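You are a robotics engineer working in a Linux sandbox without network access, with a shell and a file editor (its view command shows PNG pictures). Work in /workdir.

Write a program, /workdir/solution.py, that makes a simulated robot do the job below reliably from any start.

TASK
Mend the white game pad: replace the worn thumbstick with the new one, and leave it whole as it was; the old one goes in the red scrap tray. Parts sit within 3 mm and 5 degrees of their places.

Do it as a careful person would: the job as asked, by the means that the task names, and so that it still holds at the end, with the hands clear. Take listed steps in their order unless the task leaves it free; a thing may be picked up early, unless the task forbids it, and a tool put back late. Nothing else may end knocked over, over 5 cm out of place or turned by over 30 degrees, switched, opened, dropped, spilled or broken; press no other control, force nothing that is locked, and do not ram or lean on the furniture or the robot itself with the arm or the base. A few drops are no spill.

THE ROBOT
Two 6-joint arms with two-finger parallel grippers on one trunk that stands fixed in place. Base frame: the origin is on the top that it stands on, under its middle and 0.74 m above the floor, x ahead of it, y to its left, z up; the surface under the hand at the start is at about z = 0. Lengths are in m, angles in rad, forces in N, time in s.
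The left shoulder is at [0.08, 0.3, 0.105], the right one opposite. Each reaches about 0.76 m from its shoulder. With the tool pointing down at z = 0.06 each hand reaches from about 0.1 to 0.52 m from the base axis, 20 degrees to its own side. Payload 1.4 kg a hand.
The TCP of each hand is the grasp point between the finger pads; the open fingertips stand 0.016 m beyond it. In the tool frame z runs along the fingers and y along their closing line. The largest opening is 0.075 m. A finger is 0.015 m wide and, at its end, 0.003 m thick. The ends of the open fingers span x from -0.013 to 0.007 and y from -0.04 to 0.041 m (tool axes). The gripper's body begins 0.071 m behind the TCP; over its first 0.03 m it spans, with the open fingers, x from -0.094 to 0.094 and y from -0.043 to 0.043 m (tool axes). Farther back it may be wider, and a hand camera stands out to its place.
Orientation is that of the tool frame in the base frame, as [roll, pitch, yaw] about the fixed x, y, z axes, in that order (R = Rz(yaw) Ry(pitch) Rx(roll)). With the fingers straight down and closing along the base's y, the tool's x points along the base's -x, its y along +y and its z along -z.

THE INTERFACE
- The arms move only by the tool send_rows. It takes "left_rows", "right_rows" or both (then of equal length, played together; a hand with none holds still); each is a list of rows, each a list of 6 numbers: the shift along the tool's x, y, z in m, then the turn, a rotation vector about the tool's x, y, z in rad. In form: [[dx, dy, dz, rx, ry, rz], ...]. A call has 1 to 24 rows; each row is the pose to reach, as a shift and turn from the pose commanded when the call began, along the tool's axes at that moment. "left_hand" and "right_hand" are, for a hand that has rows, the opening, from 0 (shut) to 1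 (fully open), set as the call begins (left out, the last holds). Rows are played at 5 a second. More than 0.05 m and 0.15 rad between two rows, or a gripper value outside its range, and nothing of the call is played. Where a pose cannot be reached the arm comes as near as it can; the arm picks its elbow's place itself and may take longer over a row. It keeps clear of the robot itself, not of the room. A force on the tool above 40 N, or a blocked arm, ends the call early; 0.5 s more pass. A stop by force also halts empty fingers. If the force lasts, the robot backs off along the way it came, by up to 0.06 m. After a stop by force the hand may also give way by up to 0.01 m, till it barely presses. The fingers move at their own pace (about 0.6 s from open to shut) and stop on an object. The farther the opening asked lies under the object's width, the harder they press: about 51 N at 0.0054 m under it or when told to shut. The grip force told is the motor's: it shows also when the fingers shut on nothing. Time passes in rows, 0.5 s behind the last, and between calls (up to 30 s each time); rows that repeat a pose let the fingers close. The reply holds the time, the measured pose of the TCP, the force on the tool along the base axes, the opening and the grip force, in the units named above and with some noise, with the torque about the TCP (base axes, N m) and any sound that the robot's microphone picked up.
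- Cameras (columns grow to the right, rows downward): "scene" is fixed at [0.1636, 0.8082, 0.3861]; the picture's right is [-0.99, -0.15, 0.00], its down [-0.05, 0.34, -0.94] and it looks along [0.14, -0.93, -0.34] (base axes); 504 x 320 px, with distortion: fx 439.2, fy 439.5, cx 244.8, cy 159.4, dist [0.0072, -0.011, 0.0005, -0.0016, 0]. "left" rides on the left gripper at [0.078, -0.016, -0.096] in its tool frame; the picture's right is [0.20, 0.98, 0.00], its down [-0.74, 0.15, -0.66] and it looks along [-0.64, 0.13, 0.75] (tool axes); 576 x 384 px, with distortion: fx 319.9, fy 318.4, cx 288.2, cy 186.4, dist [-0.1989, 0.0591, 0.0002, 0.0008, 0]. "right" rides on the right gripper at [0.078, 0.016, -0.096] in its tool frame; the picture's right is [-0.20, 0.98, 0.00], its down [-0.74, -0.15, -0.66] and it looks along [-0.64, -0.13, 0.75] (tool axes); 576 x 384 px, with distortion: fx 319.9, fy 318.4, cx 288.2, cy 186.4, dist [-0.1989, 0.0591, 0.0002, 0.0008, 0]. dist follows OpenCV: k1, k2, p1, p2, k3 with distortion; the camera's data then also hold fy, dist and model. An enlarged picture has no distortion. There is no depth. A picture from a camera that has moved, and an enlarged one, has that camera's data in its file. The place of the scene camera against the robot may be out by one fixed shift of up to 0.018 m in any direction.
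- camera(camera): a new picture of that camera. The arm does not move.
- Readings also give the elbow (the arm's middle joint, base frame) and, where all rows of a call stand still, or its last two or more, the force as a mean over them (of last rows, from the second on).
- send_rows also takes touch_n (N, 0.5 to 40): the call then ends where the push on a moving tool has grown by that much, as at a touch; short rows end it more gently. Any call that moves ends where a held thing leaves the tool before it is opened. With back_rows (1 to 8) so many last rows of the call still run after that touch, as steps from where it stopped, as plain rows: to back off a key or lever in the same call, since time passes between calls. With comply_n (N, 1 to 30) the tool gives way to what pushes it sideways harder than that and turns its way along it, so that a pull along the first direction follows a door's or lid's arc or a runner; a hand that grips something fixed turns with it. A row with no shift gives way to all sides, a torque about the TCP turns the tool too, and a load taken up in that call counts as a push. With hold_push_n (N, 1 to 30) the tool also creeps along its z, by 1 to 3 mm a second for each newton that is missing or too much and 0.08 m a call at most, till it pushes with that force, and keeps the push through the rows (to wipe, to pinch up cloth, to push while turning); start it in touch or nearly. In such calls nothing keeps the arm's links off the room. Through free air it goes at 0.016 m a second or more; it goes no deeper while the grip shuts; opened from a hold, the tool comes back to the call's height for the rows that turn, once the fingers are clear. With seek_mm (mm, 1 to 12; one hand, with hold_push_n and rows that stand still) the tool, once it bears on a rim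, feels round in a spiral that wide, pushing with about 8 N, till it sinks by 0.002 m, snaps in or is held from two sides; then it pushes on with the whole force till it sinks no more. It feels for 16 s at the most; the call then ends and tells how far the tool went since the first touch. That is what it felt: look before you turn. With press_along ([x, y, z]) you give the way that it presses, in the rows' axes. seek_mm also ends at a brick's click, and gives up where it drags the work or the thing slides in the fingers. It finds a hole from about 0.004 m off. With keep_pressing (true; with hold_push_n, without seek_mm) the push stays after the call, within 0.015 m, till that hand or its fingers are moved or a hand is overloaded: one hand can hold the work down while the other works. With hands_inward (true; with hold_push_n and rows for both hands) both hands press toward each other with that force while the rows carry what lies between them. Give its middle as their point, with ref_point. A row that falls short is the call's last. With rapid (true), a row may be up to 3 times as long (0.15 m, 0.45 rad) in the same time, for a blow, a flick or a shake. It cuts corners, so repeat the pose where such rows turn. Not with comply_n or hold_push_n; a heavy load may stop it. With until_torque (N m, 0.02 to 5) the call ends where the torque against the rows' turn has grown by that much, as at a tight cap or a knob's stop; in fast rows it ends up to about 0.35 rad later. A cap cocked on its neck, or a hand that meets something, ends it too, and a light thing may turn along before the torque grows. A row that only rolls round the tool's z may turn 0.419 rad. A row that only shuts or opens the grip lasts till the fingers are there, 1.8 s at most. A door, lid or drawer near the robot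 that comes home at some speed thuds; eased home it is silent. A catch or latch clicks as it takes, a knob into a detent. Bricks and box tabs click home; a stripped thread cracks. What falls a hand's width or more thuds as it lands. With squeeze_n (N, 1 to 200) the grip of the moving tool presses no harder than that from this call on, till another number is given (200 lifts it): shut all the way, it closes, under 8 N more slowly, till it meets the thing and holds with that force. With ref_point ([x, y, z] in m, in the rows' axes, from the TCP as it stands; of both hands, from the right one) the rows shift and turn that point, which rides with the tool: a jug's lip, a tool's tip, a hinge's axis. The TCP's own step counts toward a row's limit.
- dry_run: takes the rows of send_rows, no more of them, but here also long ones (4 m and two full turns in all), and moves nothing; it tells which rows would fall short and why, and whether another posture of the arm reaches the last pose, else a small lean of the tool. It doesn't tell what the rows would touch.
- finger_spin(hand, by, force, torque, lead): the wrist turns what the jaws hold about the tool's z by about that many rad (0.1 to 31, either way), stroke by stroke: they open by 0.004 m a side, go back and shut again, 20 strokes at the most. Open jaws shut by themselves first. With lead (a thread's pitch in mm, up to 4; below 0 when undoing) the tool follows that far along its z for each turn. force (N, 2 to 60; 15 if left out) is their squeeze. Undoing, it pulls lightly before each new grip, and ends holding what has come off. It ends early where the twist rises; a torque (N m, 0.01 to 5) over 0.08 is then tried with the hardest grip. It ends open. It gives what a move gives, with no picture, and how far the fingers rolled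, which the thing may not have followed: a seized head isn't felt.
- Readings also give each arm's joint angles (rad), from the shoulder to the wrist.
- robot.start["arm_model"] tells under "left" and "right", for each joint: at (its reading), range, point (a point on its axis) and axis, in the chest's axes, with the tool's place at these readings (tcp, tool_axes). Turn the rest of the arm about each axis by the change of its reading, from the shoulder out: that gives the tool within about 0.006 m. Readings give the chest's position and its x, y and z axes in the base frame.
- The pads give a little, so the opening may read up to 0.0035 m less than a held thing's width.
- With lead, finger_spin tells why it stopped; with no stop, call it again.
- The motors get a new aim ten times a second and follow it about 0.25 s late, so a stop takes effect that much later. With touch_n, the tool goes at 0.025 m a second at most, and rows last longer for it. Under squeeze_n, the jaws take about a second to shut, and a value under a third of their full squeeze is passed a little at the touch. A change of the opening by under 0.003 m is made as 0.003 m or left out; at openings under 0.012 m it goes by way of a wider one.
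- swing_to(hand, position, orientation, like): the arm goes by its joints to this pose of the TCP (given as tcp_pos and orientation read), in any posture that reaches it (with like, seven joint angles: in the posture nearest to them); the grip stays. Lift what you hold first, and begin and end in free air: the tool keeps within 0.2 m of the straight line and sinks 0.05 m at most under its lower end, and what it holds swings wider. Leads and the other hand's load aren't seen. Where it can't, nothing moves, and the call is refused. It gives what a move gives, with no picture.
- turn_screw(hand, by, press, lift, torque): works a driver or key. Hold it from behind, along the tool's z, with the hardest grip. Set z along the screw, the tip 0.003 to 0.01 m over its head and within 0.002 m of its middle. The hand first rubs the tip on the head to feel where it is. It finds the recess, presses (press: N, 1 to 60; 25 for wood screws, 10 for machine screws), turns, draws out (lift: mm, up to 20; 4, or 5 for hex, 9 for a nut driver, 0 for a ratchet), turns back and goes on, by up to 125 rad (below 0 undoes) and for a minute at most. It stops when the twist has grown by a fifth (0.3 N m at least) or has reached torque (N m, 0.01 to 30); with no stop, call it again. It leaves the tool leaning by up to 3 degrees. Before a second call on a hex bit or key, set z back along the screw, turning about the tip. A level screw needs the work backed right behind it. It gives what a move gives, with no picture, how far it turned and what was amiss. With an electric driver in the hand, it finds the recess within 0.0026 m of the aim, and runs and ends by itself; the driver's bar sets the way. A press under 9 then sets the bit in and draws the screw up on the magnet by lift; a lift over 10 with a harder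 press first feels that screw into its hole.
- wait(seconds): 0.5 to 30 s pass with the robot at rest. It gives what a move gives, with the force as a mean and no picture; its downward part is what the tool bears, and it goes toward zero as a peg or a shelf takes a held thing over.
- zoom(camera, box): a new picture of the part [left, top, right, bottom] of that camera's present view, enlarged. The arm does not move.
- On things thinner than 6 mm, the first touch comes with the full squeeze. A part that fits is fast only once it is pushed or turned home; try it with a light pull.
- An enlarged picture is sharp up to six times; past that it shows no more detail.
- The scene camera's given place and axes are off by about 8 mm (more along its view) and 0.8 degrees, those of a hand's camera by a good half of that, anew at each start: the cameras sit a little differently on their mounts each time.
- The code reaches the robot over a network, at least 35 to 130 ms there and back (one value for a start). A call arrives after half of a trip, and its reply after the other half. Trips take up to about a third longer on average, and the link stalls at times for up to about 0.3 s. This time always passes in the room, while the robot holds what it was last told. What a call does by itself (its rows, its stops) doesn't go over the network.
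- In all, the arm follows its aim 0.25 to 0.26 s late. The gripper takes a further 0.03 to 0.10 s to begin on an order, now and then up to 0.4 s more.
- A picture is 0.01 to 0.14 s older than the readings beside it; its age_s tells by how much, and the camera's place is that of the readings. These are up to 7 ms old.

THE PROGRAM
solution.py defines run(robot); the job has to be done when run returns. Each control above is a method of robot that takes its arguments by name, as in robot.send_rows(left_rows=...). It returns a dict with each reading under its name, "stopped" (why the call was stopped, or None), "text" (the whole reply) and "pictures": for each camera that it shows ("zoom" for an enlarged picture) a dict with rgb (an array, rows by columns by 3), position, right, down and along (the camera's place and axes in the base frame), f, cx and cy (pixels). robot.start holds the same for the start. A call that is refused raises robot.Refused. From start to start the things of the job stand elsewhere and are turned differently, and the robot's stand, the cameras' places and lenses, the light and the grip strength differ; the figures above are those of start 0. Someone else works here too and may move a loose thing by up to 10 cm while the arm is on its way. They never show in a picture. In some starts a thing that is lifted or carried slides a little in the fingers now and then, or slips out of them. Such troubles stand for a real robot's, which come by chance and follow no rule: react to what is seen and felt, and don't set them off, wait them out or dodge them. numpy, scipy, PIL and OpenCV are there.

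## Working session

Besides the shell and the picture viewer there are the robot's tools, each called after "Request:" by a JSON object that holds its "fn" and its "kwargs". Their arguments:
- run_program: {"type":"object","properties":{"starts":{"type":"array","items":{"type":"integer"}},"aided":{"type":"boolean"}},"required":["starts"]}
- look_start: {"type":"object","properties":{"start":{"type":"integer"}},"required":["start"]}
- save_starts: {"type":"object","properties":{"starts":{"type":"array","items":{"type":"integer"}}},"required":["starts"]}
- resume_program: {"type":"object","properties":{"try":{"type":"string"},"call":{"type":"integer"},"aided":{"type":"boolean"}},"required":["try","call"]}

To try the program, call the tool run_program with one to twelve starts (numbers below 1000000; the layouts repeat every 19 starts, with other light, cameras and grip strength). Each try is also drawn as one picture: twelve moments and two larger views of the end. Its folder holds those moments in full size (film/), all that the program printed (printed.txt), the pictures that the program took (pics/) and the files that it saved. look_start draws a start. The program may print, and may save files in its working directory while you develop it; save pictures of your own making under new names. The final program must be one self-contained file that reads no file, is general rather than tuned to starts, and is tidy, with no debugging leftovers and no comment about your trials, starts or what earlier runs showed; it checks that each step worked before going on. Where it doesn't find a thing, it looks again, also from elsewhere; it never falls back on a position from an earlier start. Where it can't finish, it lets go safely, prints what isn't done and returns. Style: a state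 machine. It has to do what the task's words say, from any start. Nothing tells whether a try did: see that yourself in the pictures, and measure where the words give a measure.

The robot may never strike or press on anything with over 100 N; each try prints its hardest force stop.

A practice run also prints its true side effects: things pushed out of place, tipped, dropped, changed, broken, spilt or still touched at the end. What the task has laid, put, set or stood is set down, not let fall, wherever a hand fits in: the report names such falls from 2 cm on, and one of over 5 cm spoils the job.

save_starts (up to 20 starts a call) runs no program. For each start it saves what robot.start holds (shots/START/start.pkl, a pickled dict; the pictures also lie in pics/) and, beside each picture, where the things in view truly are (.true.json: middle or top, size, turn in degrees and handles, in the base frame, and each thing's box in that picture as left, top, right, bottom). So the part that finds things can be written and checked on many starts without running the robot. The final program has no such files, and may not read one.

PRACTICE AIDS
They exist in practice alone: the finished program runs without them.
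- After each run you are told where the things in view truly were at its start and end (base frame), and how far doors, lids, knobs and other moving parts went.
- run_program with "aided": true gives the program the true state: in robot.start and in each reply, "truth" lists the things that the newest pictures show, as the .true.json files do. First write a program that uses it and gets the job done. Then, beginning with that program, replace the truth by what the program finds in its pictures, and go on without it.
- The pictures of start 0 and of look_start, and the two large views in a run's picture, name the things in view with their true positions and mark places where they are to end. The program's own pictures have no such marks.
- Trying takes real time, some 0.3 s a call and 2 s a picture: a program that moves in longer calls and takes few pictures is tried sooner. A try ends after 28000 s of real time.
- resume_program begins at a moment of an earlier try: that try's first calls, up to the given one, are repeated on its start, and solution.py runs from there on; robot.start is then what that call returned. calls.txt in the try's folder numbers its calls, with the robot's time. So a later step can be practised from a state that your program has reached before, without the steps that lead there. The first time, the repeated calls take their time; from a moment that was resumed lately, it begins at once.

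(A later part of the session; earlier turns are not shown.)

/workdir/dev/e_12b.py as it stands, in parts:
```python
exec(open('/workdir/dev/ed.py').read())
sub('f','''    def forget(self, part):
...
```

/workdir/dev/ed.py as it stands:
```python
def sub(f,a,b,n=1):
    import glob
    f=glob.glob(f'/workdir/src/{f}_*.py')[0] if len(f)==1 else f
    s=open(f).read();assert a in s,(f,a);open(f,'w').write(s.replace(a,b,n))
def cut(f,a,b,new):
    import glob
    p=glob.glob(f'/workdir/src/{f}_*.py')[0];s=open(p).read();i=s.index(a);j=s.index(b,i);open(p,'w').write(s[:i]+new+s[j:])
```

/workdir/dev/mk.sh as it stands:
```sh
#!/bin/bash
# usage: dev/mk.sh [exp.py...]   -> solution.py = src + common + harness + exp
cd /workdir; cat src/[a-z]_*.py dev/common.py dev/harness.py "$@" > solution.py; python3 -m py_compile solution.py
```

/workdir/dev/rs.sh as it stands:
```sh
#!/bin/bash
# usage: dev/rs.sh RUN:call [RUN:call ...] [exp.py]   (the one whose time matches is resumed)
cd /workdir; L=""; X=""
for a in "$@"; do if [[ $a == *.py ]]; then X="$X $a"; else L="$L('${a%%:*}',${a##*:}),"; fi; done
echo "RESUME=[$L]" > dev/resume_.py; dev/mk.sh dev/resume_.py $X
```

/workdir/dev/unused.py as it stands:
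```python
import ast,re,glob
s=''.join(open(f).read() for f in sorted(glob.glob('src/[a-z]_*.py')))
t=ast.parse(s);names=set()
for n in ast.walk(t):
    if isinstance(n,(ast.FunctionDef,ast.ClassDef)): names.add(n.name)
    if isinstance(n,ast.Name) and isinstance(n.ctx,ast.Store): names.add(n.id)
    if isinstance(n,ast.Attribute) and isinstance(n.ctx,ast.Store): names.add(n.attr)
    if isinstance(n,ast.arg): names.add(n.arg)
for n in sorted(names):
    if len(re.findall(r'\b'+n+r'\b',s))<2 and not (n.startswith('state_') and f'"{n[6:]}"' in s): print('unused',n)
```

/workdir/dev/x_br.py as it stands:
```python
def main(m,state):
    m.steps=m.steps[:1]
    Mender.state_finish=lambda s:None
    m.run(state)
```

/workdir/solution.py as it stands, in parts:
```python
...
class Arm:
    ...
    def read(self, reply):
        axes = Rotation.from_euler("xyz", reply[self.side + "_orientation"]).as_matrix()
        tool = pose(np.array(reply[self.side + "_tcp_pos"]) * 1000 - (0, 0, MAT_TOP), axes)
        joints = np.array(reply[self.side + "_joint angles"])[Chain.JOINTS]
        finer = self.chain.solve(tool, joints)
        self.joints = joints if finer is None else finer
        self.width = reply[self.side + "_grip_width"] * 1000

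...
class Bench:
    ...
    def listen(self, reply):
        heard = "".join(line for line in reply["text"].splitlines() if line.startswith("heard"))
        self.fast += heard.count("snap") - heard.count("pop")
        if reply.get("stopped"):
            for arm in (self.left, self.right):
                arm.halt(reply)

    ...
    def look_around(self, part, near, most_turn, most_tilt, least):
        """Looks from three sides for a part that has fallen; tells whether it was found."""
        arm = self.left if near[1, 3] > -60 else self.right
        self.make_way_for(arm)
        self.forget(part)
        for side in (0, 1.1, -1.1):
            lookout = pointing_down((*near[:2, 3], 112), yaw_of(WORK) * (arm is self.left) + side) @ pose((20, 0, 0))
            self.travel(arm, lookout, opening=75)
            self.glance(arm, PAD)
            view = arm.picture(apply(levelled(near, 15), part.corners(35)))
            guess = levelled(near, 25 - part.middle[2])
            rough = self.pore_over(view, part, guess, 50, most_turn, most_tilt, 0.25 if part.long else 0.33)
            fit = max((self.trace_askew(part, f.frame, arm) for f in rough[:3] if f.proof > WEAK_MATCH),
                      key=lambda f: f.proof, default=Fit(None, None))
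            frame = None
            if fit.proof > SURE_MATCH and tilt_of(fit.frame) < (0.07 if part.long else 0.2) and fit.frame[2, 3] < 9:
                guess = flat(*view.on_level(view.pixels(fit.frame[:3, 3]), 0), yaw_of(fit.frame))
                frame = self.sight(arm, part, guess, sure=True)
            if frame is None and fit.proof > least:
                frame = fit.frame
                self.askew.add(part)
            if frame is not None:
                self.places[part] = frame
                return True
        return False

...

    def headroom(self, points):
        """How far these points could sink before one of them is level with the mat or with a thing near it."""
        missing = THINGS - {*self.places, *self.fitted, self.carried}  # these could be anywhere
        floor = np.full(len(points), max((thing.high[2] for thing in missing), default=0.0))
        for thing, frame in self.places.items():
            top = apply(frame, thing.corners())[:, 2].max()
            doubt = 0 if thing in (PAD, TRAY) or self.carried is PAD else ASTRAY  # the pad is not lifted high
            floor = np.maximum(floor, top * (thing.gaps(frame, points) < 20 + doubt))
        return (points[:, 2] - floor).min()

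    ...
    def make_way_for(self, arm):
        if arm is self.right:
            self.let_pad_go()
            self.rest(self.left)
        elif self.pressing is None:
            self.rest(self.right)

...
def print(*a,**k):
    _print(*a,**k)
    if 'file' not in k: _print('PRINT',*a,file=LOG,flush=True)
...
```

Request:
{"fn": "resume_program", "kwargs": {"try": "091_start134", "call": 356}}

```text
start 134: the program ran to its end; ended at 1284 s after 162 calls; force stops 0; side effects: none; picture: runs/093_start134/film.png
truly, at the start (base frame, m): game pad body middle [0.312, 0.154, 0.029], turned -68.0 degrees; thumbstick middle [0.275, -0.145, 0.027], turned -90.0 degrees; thumbstick middle [0.336, 0.136, 0.041], turned -68.0 degrees; face plate middle [0.333, 0.162, 0.033], turned -68.0 degrees; direction cross middle [0.322, 0.213, 0.051], turned -68.0 degrees; button disc middle [0.36, 0.119, 0.052], turned -68.0 degrees; worn thumbstick middle [0.317, 0.184, 0.041], turned -68.0 degrees; red scrap tray top [0.355, -0.24, 0.01], turned -90.0 degrees; red scrap tray middle [0.355, -0.24, 0.019], turned -90.0 degrees; black video plug middle [0.399, 0.5, 0.006], turned 180.0 degrees; black video plug middle [0.361, 0.5, 0.006], turned -180.0 degrees; white usb plug middle [0.436, 0.5, 0.006], turned -180.0 degrees; yellow network plug middle [0.324, 0.498, 0.007], turned 180.0 degrees; white usb plug middle [0.474, 0.5, 0.006], turned 180.0 degrees; blue usb plug middle [0.511, 0.5, 0.006], turned -180.0 degrees; beige work mat middle [0.355, 0.015, 0.003], turned -90.0 degrees
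truly, at the end (base frame, m): game pad body middle [0.307, 0.054, 0.029], turned -31.0 degrees; thumbstick middle [0.348, -0.154, 0.027], turned -84.0 degrees; thumbstick middle [0.338, 0.054, 0.041], turned -31.0 degrees; stick bracket middle [0.376, 0.293, 0.01], turned -33.0 degrees; lock cap middle [0.278, 0.303, 0.011], turned -33.0 degrees; face plate middle [0.361, 0.192, 0.019], turned -33.0 degrees; direction cross middle [0.251, 0.188, 0.011], turned -31.0 degrees; button disc middle [0.268, 0.248, 0.011], turned -32.0 degrees; worn thumbstick middle [0.361, -0.246, 0.031], turned -2.0 degrees; red scrap tray top [0.361, -0.246, 0.01], turned -92.0 degrees; red scrap tray middle [0.361, -0.246, 0.019], turned -92.0 degrees; yellow network plug middle [0.324, 0.498, 0.007], turned 180.0 degrees; black video plug middle [0.361, 0.5, 0.006], turned -180.0 degrees; yellow network plug middle [0.286, 0.498, 0.007], turned -180.0 degrees; black video plug middle [0.399, 0.5, 0.006], turned 180.0 degrees; green audio plug middle [0.249, 0.498, 0.006], turned 180.0 degrees
comb True [ 351.8 -158.6    9.2  -85.7   49.1]
Trouble in state 'grasp': the new thumbstick is not where it was
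Trouble in state 'grasp': the new thumbstick is not where it was
Not done: new thumbstick onto its seat
```

```bash
cd /workdir; python3 dev/lg.py 093_start134 0 700 -v | cut -c1-200 | grep -v "thumbstick 0\.[012]" | head -120
```

```text
093_start134
resumed ('091_start134', 356)
#358 r pad 0.73 len 29 d [1.4 -0.4 0.6 -0.4 0.1 -0.3]
PORE #359 0.69 [353.1 -157.8 2.9 -86. 49.] 0.52 [352.5 -155.3 6.4 -76.5 57.] 0.38 [343.1 -151.9 18.7 -75.1 70.4]
PORE #360 0.65 [350.2 -159.4 4.6 -85.7 48.9]
PORE #360 0.65 [350.2 -159.4 4.6 -85.7 48.9]
ASKEW #360 0.65 [348.1 -158.8 9.1 -85.7 48.9] d [-4.2 -5. 4.5 0.1 -0.1 0.3]
PORE #361 0.65 [350. -159.8 4.5 -85.6 48.9]
PORE #361 0.65 [350. -159.8 4.5 -85.7 48.9]
ASKEW #361 0.65 [347.8 -159.2 9.1 -85.7 48.9] d [-1.1 -4.9 4.3 0.5 -8.1 -8.6]
PORE #362 0.66 [349.9 -160.2 4.2 -85.8 48.9] 0.27 [348.1 -156.3 4.1 -79.9 70.7] 0.19 [349.9 -153.8 7.9 -66.8 68.6]
PORE #362 0.66 [349.9 -160.2 4.2 -85.8 48.9]
ASKEW #362 0.66 [347.6 -159.5 9.1 -85.8 48.9] d [11.8 2.5 4.9 11.6 -21.2 -4.5]
#364 r pad 0.91 len 11 d [-0.2 0.9 0.4 -0. 0.1 0.4]
PORE #365 0.82 [352.1 -156.7 5. -85.1 49.3] 0.37 [357.2 -164. 4.8 -40.5 37.5] 0.37 [352. -165.8 1.2 -46.6 32.7]
ASKEW #366 0.78 [351.8 -158.6 9.2 -85.7 49.1] d [-1.9 -0.4 4.1 0.1 -0.1 -0.6]
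PORE #367 0.45 [352.5 -157.3 6. -49. 49.3] 0.22 [354.7 -158.6 1. -43.2 45.] 0.20 [357.4 -162.6 3.7 -45. 39.3]
PORE #367 0.45 [352.5 -157.3 6. -49.1 49.3]
ASKEW #367 0.45 [351.2 -159.2 11. -49. 49.3] d [-9.2 2.5 2.8 1.7 15.7 -12.6]
PORE #368 0.46 [352.6 -157.3 5.9 -48.9 49.3] 0.29 [354.9 -157.7 2.9 -53.2 47.3] 0.22 [350.1 -160.8 3.2 -52.8 42.7]
PORE #368 0.48 [352.6 -157.3 5.8 -67.7 49.3]
ASKEW #368 0.48 [351.4 -159.1 10.8 -67.7 49.3] d [-8.5 6.8 4.5 7.5 14.9 -21.2]
PRINT comb True [351.8 -158.6 9.2 -85.7 49.1]
[368] PLAN ('new thumbstick', 'onto its seat') t=728 real=247
[368] PLAN_PINCH t=728
pinch left part [351.8 -158.6 9.2 -85.7 49.1] grasp [-10.1 -2.7 39.9] lean 26 72 15.8 23.8
[368] FIND t=728
#374 l pad 0.00 len 0 d [0. 0. 0. 0. 0. 0.]
PORE #375 0.47 [354.6 -163.4 10.6 -87. 49.8] 0.41 [351.9 -160.3 13.5 -88. 55.2] 0.30 [357.2 -166.3 8.4 -84.9 41.]
PORE #375 0.47 [354.6 -163.4 10.6 -87. 49.7] 0.40 [352.7 -160. 13.8 -80.6 55.6]
ASKEW #375 0.47 [354.6 -163.4 10.6 -87. 49.7] d [2.2 2.5 4.7 1.4 0.6 -0.7]
[375] PLAN ('new thumbstick', 'onto its seat') t=800 real=294
[375] PLAN_PINCH t=800
pinch left part [354.6 -163.4 10.6 -87. 49.7] grasp [-12.4 -7.1 41.1] lean 34 72 15.8 23.8
[375] FIND t=800
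#377 l pad 0.00 len 0 d [0. 0. 0. 0. 0. 0.]
PORE #378 0.50 [352.6 -161.2 12.2 -86.8 49.5] 0.40 [350.8 -159.8 13.7 -86.3 53.6]
PORE #378 0.50 [352.6 -161.2 12.2 -86.8 49.5]
ASKEW #378 0.50 [352.6 -161.2 12.2 -86.8 49.5] d [-2.7 -1.9 -0.7 -0.1 -0.2 0.2]
[378] GRASP t=833
land [-0.8 1. -2.6 0. -0.2 0.1] lead [-11. 29. 15. -20. -19. -14.]
PORE #380 0.41 [354.4 -163.4 11.8 -83.7 51.6] 0.35 [349.3 -159.5 16.3 -84.6 50.1] 0.28 [346.7 -158. 16.3 -85.1 55.]
PORE #380 0.41 [354.4 -163.4 11.8 -83.7 51.6] 0.35 [349.3 -159.5 16.3 -84.6 50.2]
ASKEW #380 0.41 [354.4 -163.4 11.8 -83.7 51.6] d [1.8 1.7 1.5 -0.3 2.1 3.]
PORE #381 0.51 [353.1 -164.1 13.5 -84.7 51.1] 0.42 [350.2 -161.3 15.6 -84.8 52.6] 0.30 [345.1 -156.1 16.2 -89.3 44.8]
PORE #381 0.51 [353.1 -164.1 13.5 -84.8 51.] 0.38 [344.5 -155.1 19.8 -81.9 56.6]
ASKEW #381 0.51 [353.1 -164.1 13.5 -84.8 51.] d [0.9 0.3 3. -0.8 1.5 1.6]
land [-2.2 0.6 -1.7 -0.1 -0.4 -0.] lead [-11. 30. 17. -19. -19. -13.]
PORE #383 0.40 [353.7 -163.4 11.8 -86. 49.4] 0.39 [350.1 -160.1 14.2 -83.7 51.9]
PORE #383 0.40 [353.8 -163.5 11.8 -85.9 49.4] 0.39 [350.1 -160.1 14.2 -83.7 51.9] 0.35 [355.2 -166. 10. -90.5 46.5]
ASKEW #383 0.40 [352.1 -162.6 12.8 -85.6 51.3] d [-0.5 -0.8 -1.6 -0.6 0.3 -1.2]
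PORE #384 0.45 [350.2 -160.8 13.9 -84.2 52.] 0.37 [359.5 -168.6 4.6 -93.2 55.]
PORE #384 0.45 [350.3 -160.8 13.9 -84.3 52.] 0.34 [343.5 -155.9 17.5 -84.1 54.7] 0.32 [342.9 -153.8 19.8 -81.1 57.1]
ASKEW #384 0.45 [350.3 -160.8 13.9 -84.3 52.] d [-2.6 -2.5 -2.4 -0.9 1. 0.1]
PRINT Trouble in state 'grasp': the new thumbstick is not where it was
[384] RECOVER t=863
grip (24.2,) w 24.2
[387] TAKE_STOCK t=884
[387] LOCATE t=884
#412 r thumbstick 0.61 len 7 d [-11. 4.1 -14.7 0.8 2. 5.8]
#490 r pad 0.81 len 17 d [0.7 -1.1 -0.5 -0.2 -0.2 -0.4]
PORE #491 0.73 [354. -157.4 2.1 -83.5 49.3] 0.44 [335.7 -188.8 88.2 -84.9 142.7] 0.43 [346.7 -193.7 74.7 -100.6 143.1]
PORE #492 0.63 [351.2 -158.3 4.4 -83.3 49.4]
PORE #492 0.64 [351.2 -158.3 4.4 -83.4 49.4]
ASKEW #492 0.64 [348.9 -158. 9.2 -83.4 49.4] d [-5.4 -5.2 4.7 -0.1 0. 0.1]
PORE #493 0.45 [342.1 -192.9 78.1 -113.8 138.5] 0.45 [338.1 -192.1 83.8 -128.5 145.8] 0.38 [337.7 -191.3 82. -105.6 139.5]
PORE #493 0.46 [341.9 -192.8 78.4 -113.2 138.8] 0.42 [338.8 -192.4 82.4 -127.6 143.7] 0.38 [344.4 -195. 75.8 -111.7 150.7]
ASKEW #493 0.46 [341.9 -192.8 78.4 -113.2 138.8] d [4.3 1. 11.5 3.3 10.3 0.2]
PORE #494 0.42 [342. -192.8 78.1 -131.4 137.1] 0.38 [336.6 -192.8 85.6 -111.8 150.1] 0.37 [344.4 -195.2 75.6 -112.4 151.]
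PORE #494 0.43 [342. -192.7 78.1 -131. 137.] 0.38 [336.6 -192.8 85.6 -112.2 150.5] 0.37 [344.7 -195.3 75.2 -112.6 151.3]
ASKEW #494 0.43 [342. -192.7 78.1 -131. 137.] d [-0.6 1.7 -5.6 3.8 11.9 0.]
#496 r pad 0.87 len 11 d [-0.6 0.5 0.4 -0. 0.2 0.4]
PORE #497 0.81 [353.2 -156. 4.5 -83.1 49.7] 0.44 [354.4 -163.9 -1.7 -132.2 34.2] 0.42 [352.1 -161.3 -0.1 -107.3 39.6]
ASKEW #498 0.75 [352.9 -158.2 9.2 -83.9 49.5] d [-2.3 -0.6 4.7 0.2 -0.2 -0.7]
PORE #499 0.45 [353.6 -156.6 6.2 -134.1 49.8] 0.27 [356.6 -156.3 3.9 -133.7 48.7] 0.22 [353.9 -164. 1. -132.3 35.2]
PORE #499 0.45 [353.6 -156.7 6.4 -147.1 49.6] 0.30 [354. -157.3 4.2 -137.3 47.7] 0.24 [349.9 -158.5 6.6 -147.3 47.8]
ASKEW #499 0.45 [352.2 -158.9 11.2 -134.1 49.8] d [-6.6 -9.7 7.8 -12.4 9.4 -2.3]
PORE #500 0.72 [354.3 -156.4 5.2 -84. 49.5] 0.20 [351.7 -161.1 0.9 -108.6 40.7]
ASKEW #500 0.72 [353.1 -158.2 9.2 -84. 49.5] d [-7.9 -2.4 5.4 0.2 10.3 24.3]
[500] PLAN ('new thumbstick', 'onto its seat') t=1131 real=743
[500] PLAN_PINCH t=1131
pinch left part [352.9 -158.2 9.2 -83.9 49.5] grasp [-10.1 -2.7 39.9] lean 26 72 15.8 23.8
[500] FIND t=1131
#504 l pad 0.00 len 0 d [0. 0. 0. 0. 0. 0.]
PORE #505 0.42 [351.4 -159.8 9.7 -84.6 52.8] 0.40 [348.7 -157.4 12.9 -86.3 55.7] 0.25 [351.6 -156.2 14. -86.1 52.3]
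PORE #505 0.40 [348.7 -157.5 12.9 -86.3 55.7] 0.39 [351. -159.8 10.5 -84.9 52.1]
ASKEW #505 0.42 [351.4 -159.8 9.7 -84.6 52.8] d [0.5 -1.7 1.4 0.1 3.3 -0.6]
PORE #506 0.54 [350.9 -156.8 13.6 -79. 56.4] 0.54 [352.8 -160. 10.3 -85.1 50.2]
PORE #506 0.54 [352.8 -160. 10.3 -85.1 50.2] 0.54 [351. -156.7 13.7 -78.2 56.5]
ASKEW #506 0.54 [352.8 -160. 10.3 -85.1 50.2] d [0.4 -0.2 2.1 1. 0.7 -0.8]
[506] GRASP t=1201
land [1.7 -1.6 -0.9 0. 0.3 0.1] lead [-12. 34. 11. -16. -20. -15.]
PORE #508 0.49 [353.4 -164.3 8.7 -81.5 51.5] 0.42 [345.7 -154. 17.4 -67.8 59.3] 0.36 [349.5 -159.5 11.1 -93.9 60.8]
PORE #508 0.49 [353.4 -164.3 8.7 -81.4 51.5] 0.42 [347.7 -157.4 15.1 -72.9 55.2] 0.36 [349.5 -159.6 11. -93.5 60.8]
ASKEW #508 0.49 [352.4 -163.1 10. -81.4 51.5] d [2.1 -0.7 2.2 0.1 1.3 3.7]
land [4.2 -3.7 -5.2 1.1 1.2 0.2] lead [-13. 34. 18. -22. -14. -16.]
PORE #510 0.45 [353.1 -164.3 10.3 -86.7 52.3] 0.36 [346.4 -155.3 17.9 -71.9 59.8]
PORE #510 0.45 [353.2 -164.4 10.3 -86.8 52.3] 0.36 [347.2 -155.3 17.9 -81.7 60.] 0.36 [351.1 -165.3 9.3 -98.9 52.5]
ASKEW #510 0.45 [353.1 -164.3 10.3 -86.7 52.3] d [0.6 0.6 1.2 1.6 0.7 -4.5]
land [-5.5 2.2 -1.8 -0.9 -1.2 -0.1] lead [-14. 41. 11. -16. -19. -17.]
PORE #512 0.20 [348.4 -162.5 19.3 -88.3 44.9] 0.18 [357.3 -171.5 10.6 -87.5 46.9] 0.16 [350.9 -164.2 17.3 -83.6 43.4]
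PORE #512 0.24 [350.6 -160. 24.7 -106. 47.3] 0.22 [350.3 -162.6 22.5 -107.6 43.6] 0.21 [354.8 -165.3 19.4 -105.9 49.6]
ASKEW #512 0.24 [350.6 -160. 24.7 -106. 47.3] d [-14.1 -2.2 5.3 1.6 -4.8 -19.]
PORE #513 0.31 [335.9 -170.3 14.8 -88.9 42.9] 0.29 [336.6 -172.2 13.1 -96.1 42.9] 0.28 [343. -179.4 6.9 -82.3 43.]
PORE #513 0.31 [335.7 -169.9 15.2 -84. 42.9] 0.29 [336.8 -172.6 12.7 -97.2 42.9] 0.26 [335.5 -178.1 7.9 -86.8 38.]
ASKEW #513 0.31 [335.7 -169.9 15.2 -84. 42.9] d [-1.1 -17.6 6.7 4.4 -9.8 5.]
PRINT Trouble in state 'grasp': the new thumbstick is not where it was
[513] GIVE_UP t=1254
grip (24.0,) w 24.0
PRINT Not done: new thumbstick onto its seat
```

```bash
cd /workdir; cat > dev/e_12c.py <<'EOF'
exec(open('/workdir/dev/ed.py').read())
sub('f','''        arm = self.left if near[1, 3] > -60 else self.right
        self.make_way_for(arm)
''','''        arm = self.arms_for(near)[0]
        self.make_way_for(arm)
''')
sub('f','''        for arm in (self.left, self.right):
            for _, grasp, width, gap in options[:3000]:''','''        for arm in self.arms_for(frame):
            for _, grasp, width, gap in options[:3000]:''')
sub('f','''    def headroom(self, points):''','''    def arms_for(self, frame):
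        """Both arms; first the one that is the handier for a place."""
        return (self.left, self.right) if frame[1, 3] > -60 else (self.right, self.left)

    def headroom(self, points):''')
EOF
python3 dev/e_12c.py; dev/rs.sh 093_start134:368 dev/x_br.py; python3 -c "import ast;ast.parse(open('solution.py').read())" && echo ok; grep -n "^368 " runs/093_start134/calls.txt; sed -n 1,40p dev/harness.py | grep -n "def load" -A14
```

```text
ok
368:368 757.4 s zoom
28:def load(robot,run,call):
29-    m=Mender.__new__(Mender);m.left=Arm.__new__(Arm);m.right=Arm.__new__(Arm);m.left.side='left';m.right.side='right';got=None
30-    f=open(f'/workdir/runs/{run}/ck.pkl','rb')
31-    while got is None:
32-        u=Up(f);u.m=m;c=u.load()
33-        if c[0]==call: got=c
34-    n,state,arms,d=got;m.__dict__.update(dict(askew=set(),states=0,handled=False,**(dict(width=d['steps'][0][0].width,opening=d['steps'][0][0].opening))));m.__dict__.update(d);robot.n=n
35-    for a in (m.left,m.right):
36-        a.__dict__.update(arms[a.side]);a.robot=robot;a.listener=m.listen;a.chain=Chain.__new__(Chain);a.chain.__dict__.update(arms[a.side]['chain'])
37-    return m,state
38-def wrap_(cls,name,after=None,before=None):
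39-    f=getattr(cls,name)
40-    def g(s,*a,**k):
```

Request:
{"fn": "resume_program", "kwargs": {"try": "093_start134", "call": 368}}

```text
start 134: the program ran to its end; ended at 840 s after 50 calls; force stops 0; side effects: none; picture: runs/094_start134/film.png
truly, at the start (base frame, m): game pad body middle [0.312, 0.154, 0.029], turned -68.0 degrees; thumbstick middle [0.275, -0.145, 0.027], turned -90.0 degrees; thumbstick middle [0.336, 0.136, 0.041], turned -68.0 degrees; face plate middle [0.333, 0.162, 0.033], turned -68.0 degrees; direction cross middle [0.322, 0.213, 0.051], turned -68.0 degrees; button disc middle [0.36, 0.119, 0.052], turned -68.0 degrees; worn thumbstick middle [0.317, 0.184, 0.041], turned -68.0 degrees; red scrap tray top [0.355, -0.24, 0.01], turned -90.0 degrees; red scrap tray middle [0.355, -0.24, 0.019], turned -90.0 degrees; black video plug middle [0.399, 0.5, 0.006], turned 180.0 degrees; black video plug middle [0.361, 0.5, 0.006], turned -180.0 degrees; white usb plug middle [0.436, 0.5, 0.006], turned -180.0 degrees; yellow network plug middle [0.324, 0.498, 0.007], turned 180.0 degrees; white usb plug middle [0.474, 0.5, 0.006], turned 180.0 degrees; blue usb plug middle [0.511, 0.5, 0.006], turned -180.0 degrees; beige work mat middle [0.355, 0.015, 0.003], turned -90.0 degrees
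truly, at the end (base frame, m): game pad body middle [0.307, 0.054, 0.029], turned -31.0 degrees; thumbstick middle [0.293, 0.081, 0.041], turned -31.0 degrees; thumbstick middle [0.338, 0.054, 0.041], turned -31.0 degrees; stick bracket middle [0.376, 0.293, 0.01], turned -33.0 degrees; lock cap middle [0.278, 0.304, 0.011], turned -33.0 degrees; face plate middle [0.361, 0.192, 0.019], turned -33.0 degrees; direction cross middle [0.251, 0.188, 0.011], turned -31.0 degrees; button disc middle [0.268, 0.248, 0.011], turned -32.0 degrees; worn thumbstick middle [0.355, -0.24, 0.031], turned 0.0 degrees; red scrap tray top [0.355, -0.24, 0.01], turned -90.0 degrees; beige work mat middle [0.355, 0.015, 0.003], turned -90.0 degrees; red scrap tray middle [0.355, -0.24, 0.019], turned -90.0 degrees; game pad leaflet middle [0.683, -0.1, 0.133], turned -89.0 degrees; yellow network plug middle [0.286, 0.498, 0.007], turned -180.0 degrees; yellow network plug middle [0.324, 0.498, 0.007], turned 180.0 degrees; green audio plug middle [0.249, 0.498, 0.006], turned 180.0 degrees
Done: new thumbstick onto its seat
```

```bash
cd /workdir; cp -r src dev/src_ctx11b; cat src/[a-z]_*.py > solution.py; cp solution.py dev/final_b.py; python3 -c "import ast;ast.parse(open('solution.py').read())" && echo parse ok; python3 dev/unused.py; awk 'length>120' solution.py | wc -l; grep -n "open(\|pickle\|truth\|TODO\|debug\|trial" solution.py; python3 -c "import solution; print('import ok')"; sed -n 1,40p solution.py; wc -l solution.py
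```

```text
parse ok
unused __add__
0
import ok
"""Mends the game pad: takes it apart, swaps the worn thumbstick for the new one, and puts it together again.

Things are found by fitting edge models to the pictures of the hand cameras.  The left hand does the fine work; the
right one holds the pad down while a push fit is pulled off.  The state machine is `Mender`, at the end of the file.
"""
import functools
import itertools

import cv2
import numpy as np
from scipy.spatial import ConvexHull
from scipy.spatial.transform import Rotation

# --------------------------------------------------------------------------
# Geometry.  Lengths are in mm, angles in rad, poses are 4 x 4 matrices.
# --------------------------------------------------------------------------
PI = np.pi
DEG = PI / 180
UP = np.array([0.0, 0.0, 1.0])


def rot(vector):
    return cv2.Rodrigues(np.asarray(vector, float))[0]


def rotvec(matrix):
    return Rotation.from_matrix(matrix[:3, :3]).as_rotvec()


def pose(position=(0, 0, 0), rotation=None):
    result = np.eye(4)
    result[:3, 3] = position
    if rotation is not None:
        result[:3, :3] = rotation
    return result


def flat(x, y, z, yaw=0.0):
    return pose((x, y, z), rot((0, 0, yaw)))

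2139 solution.py
```

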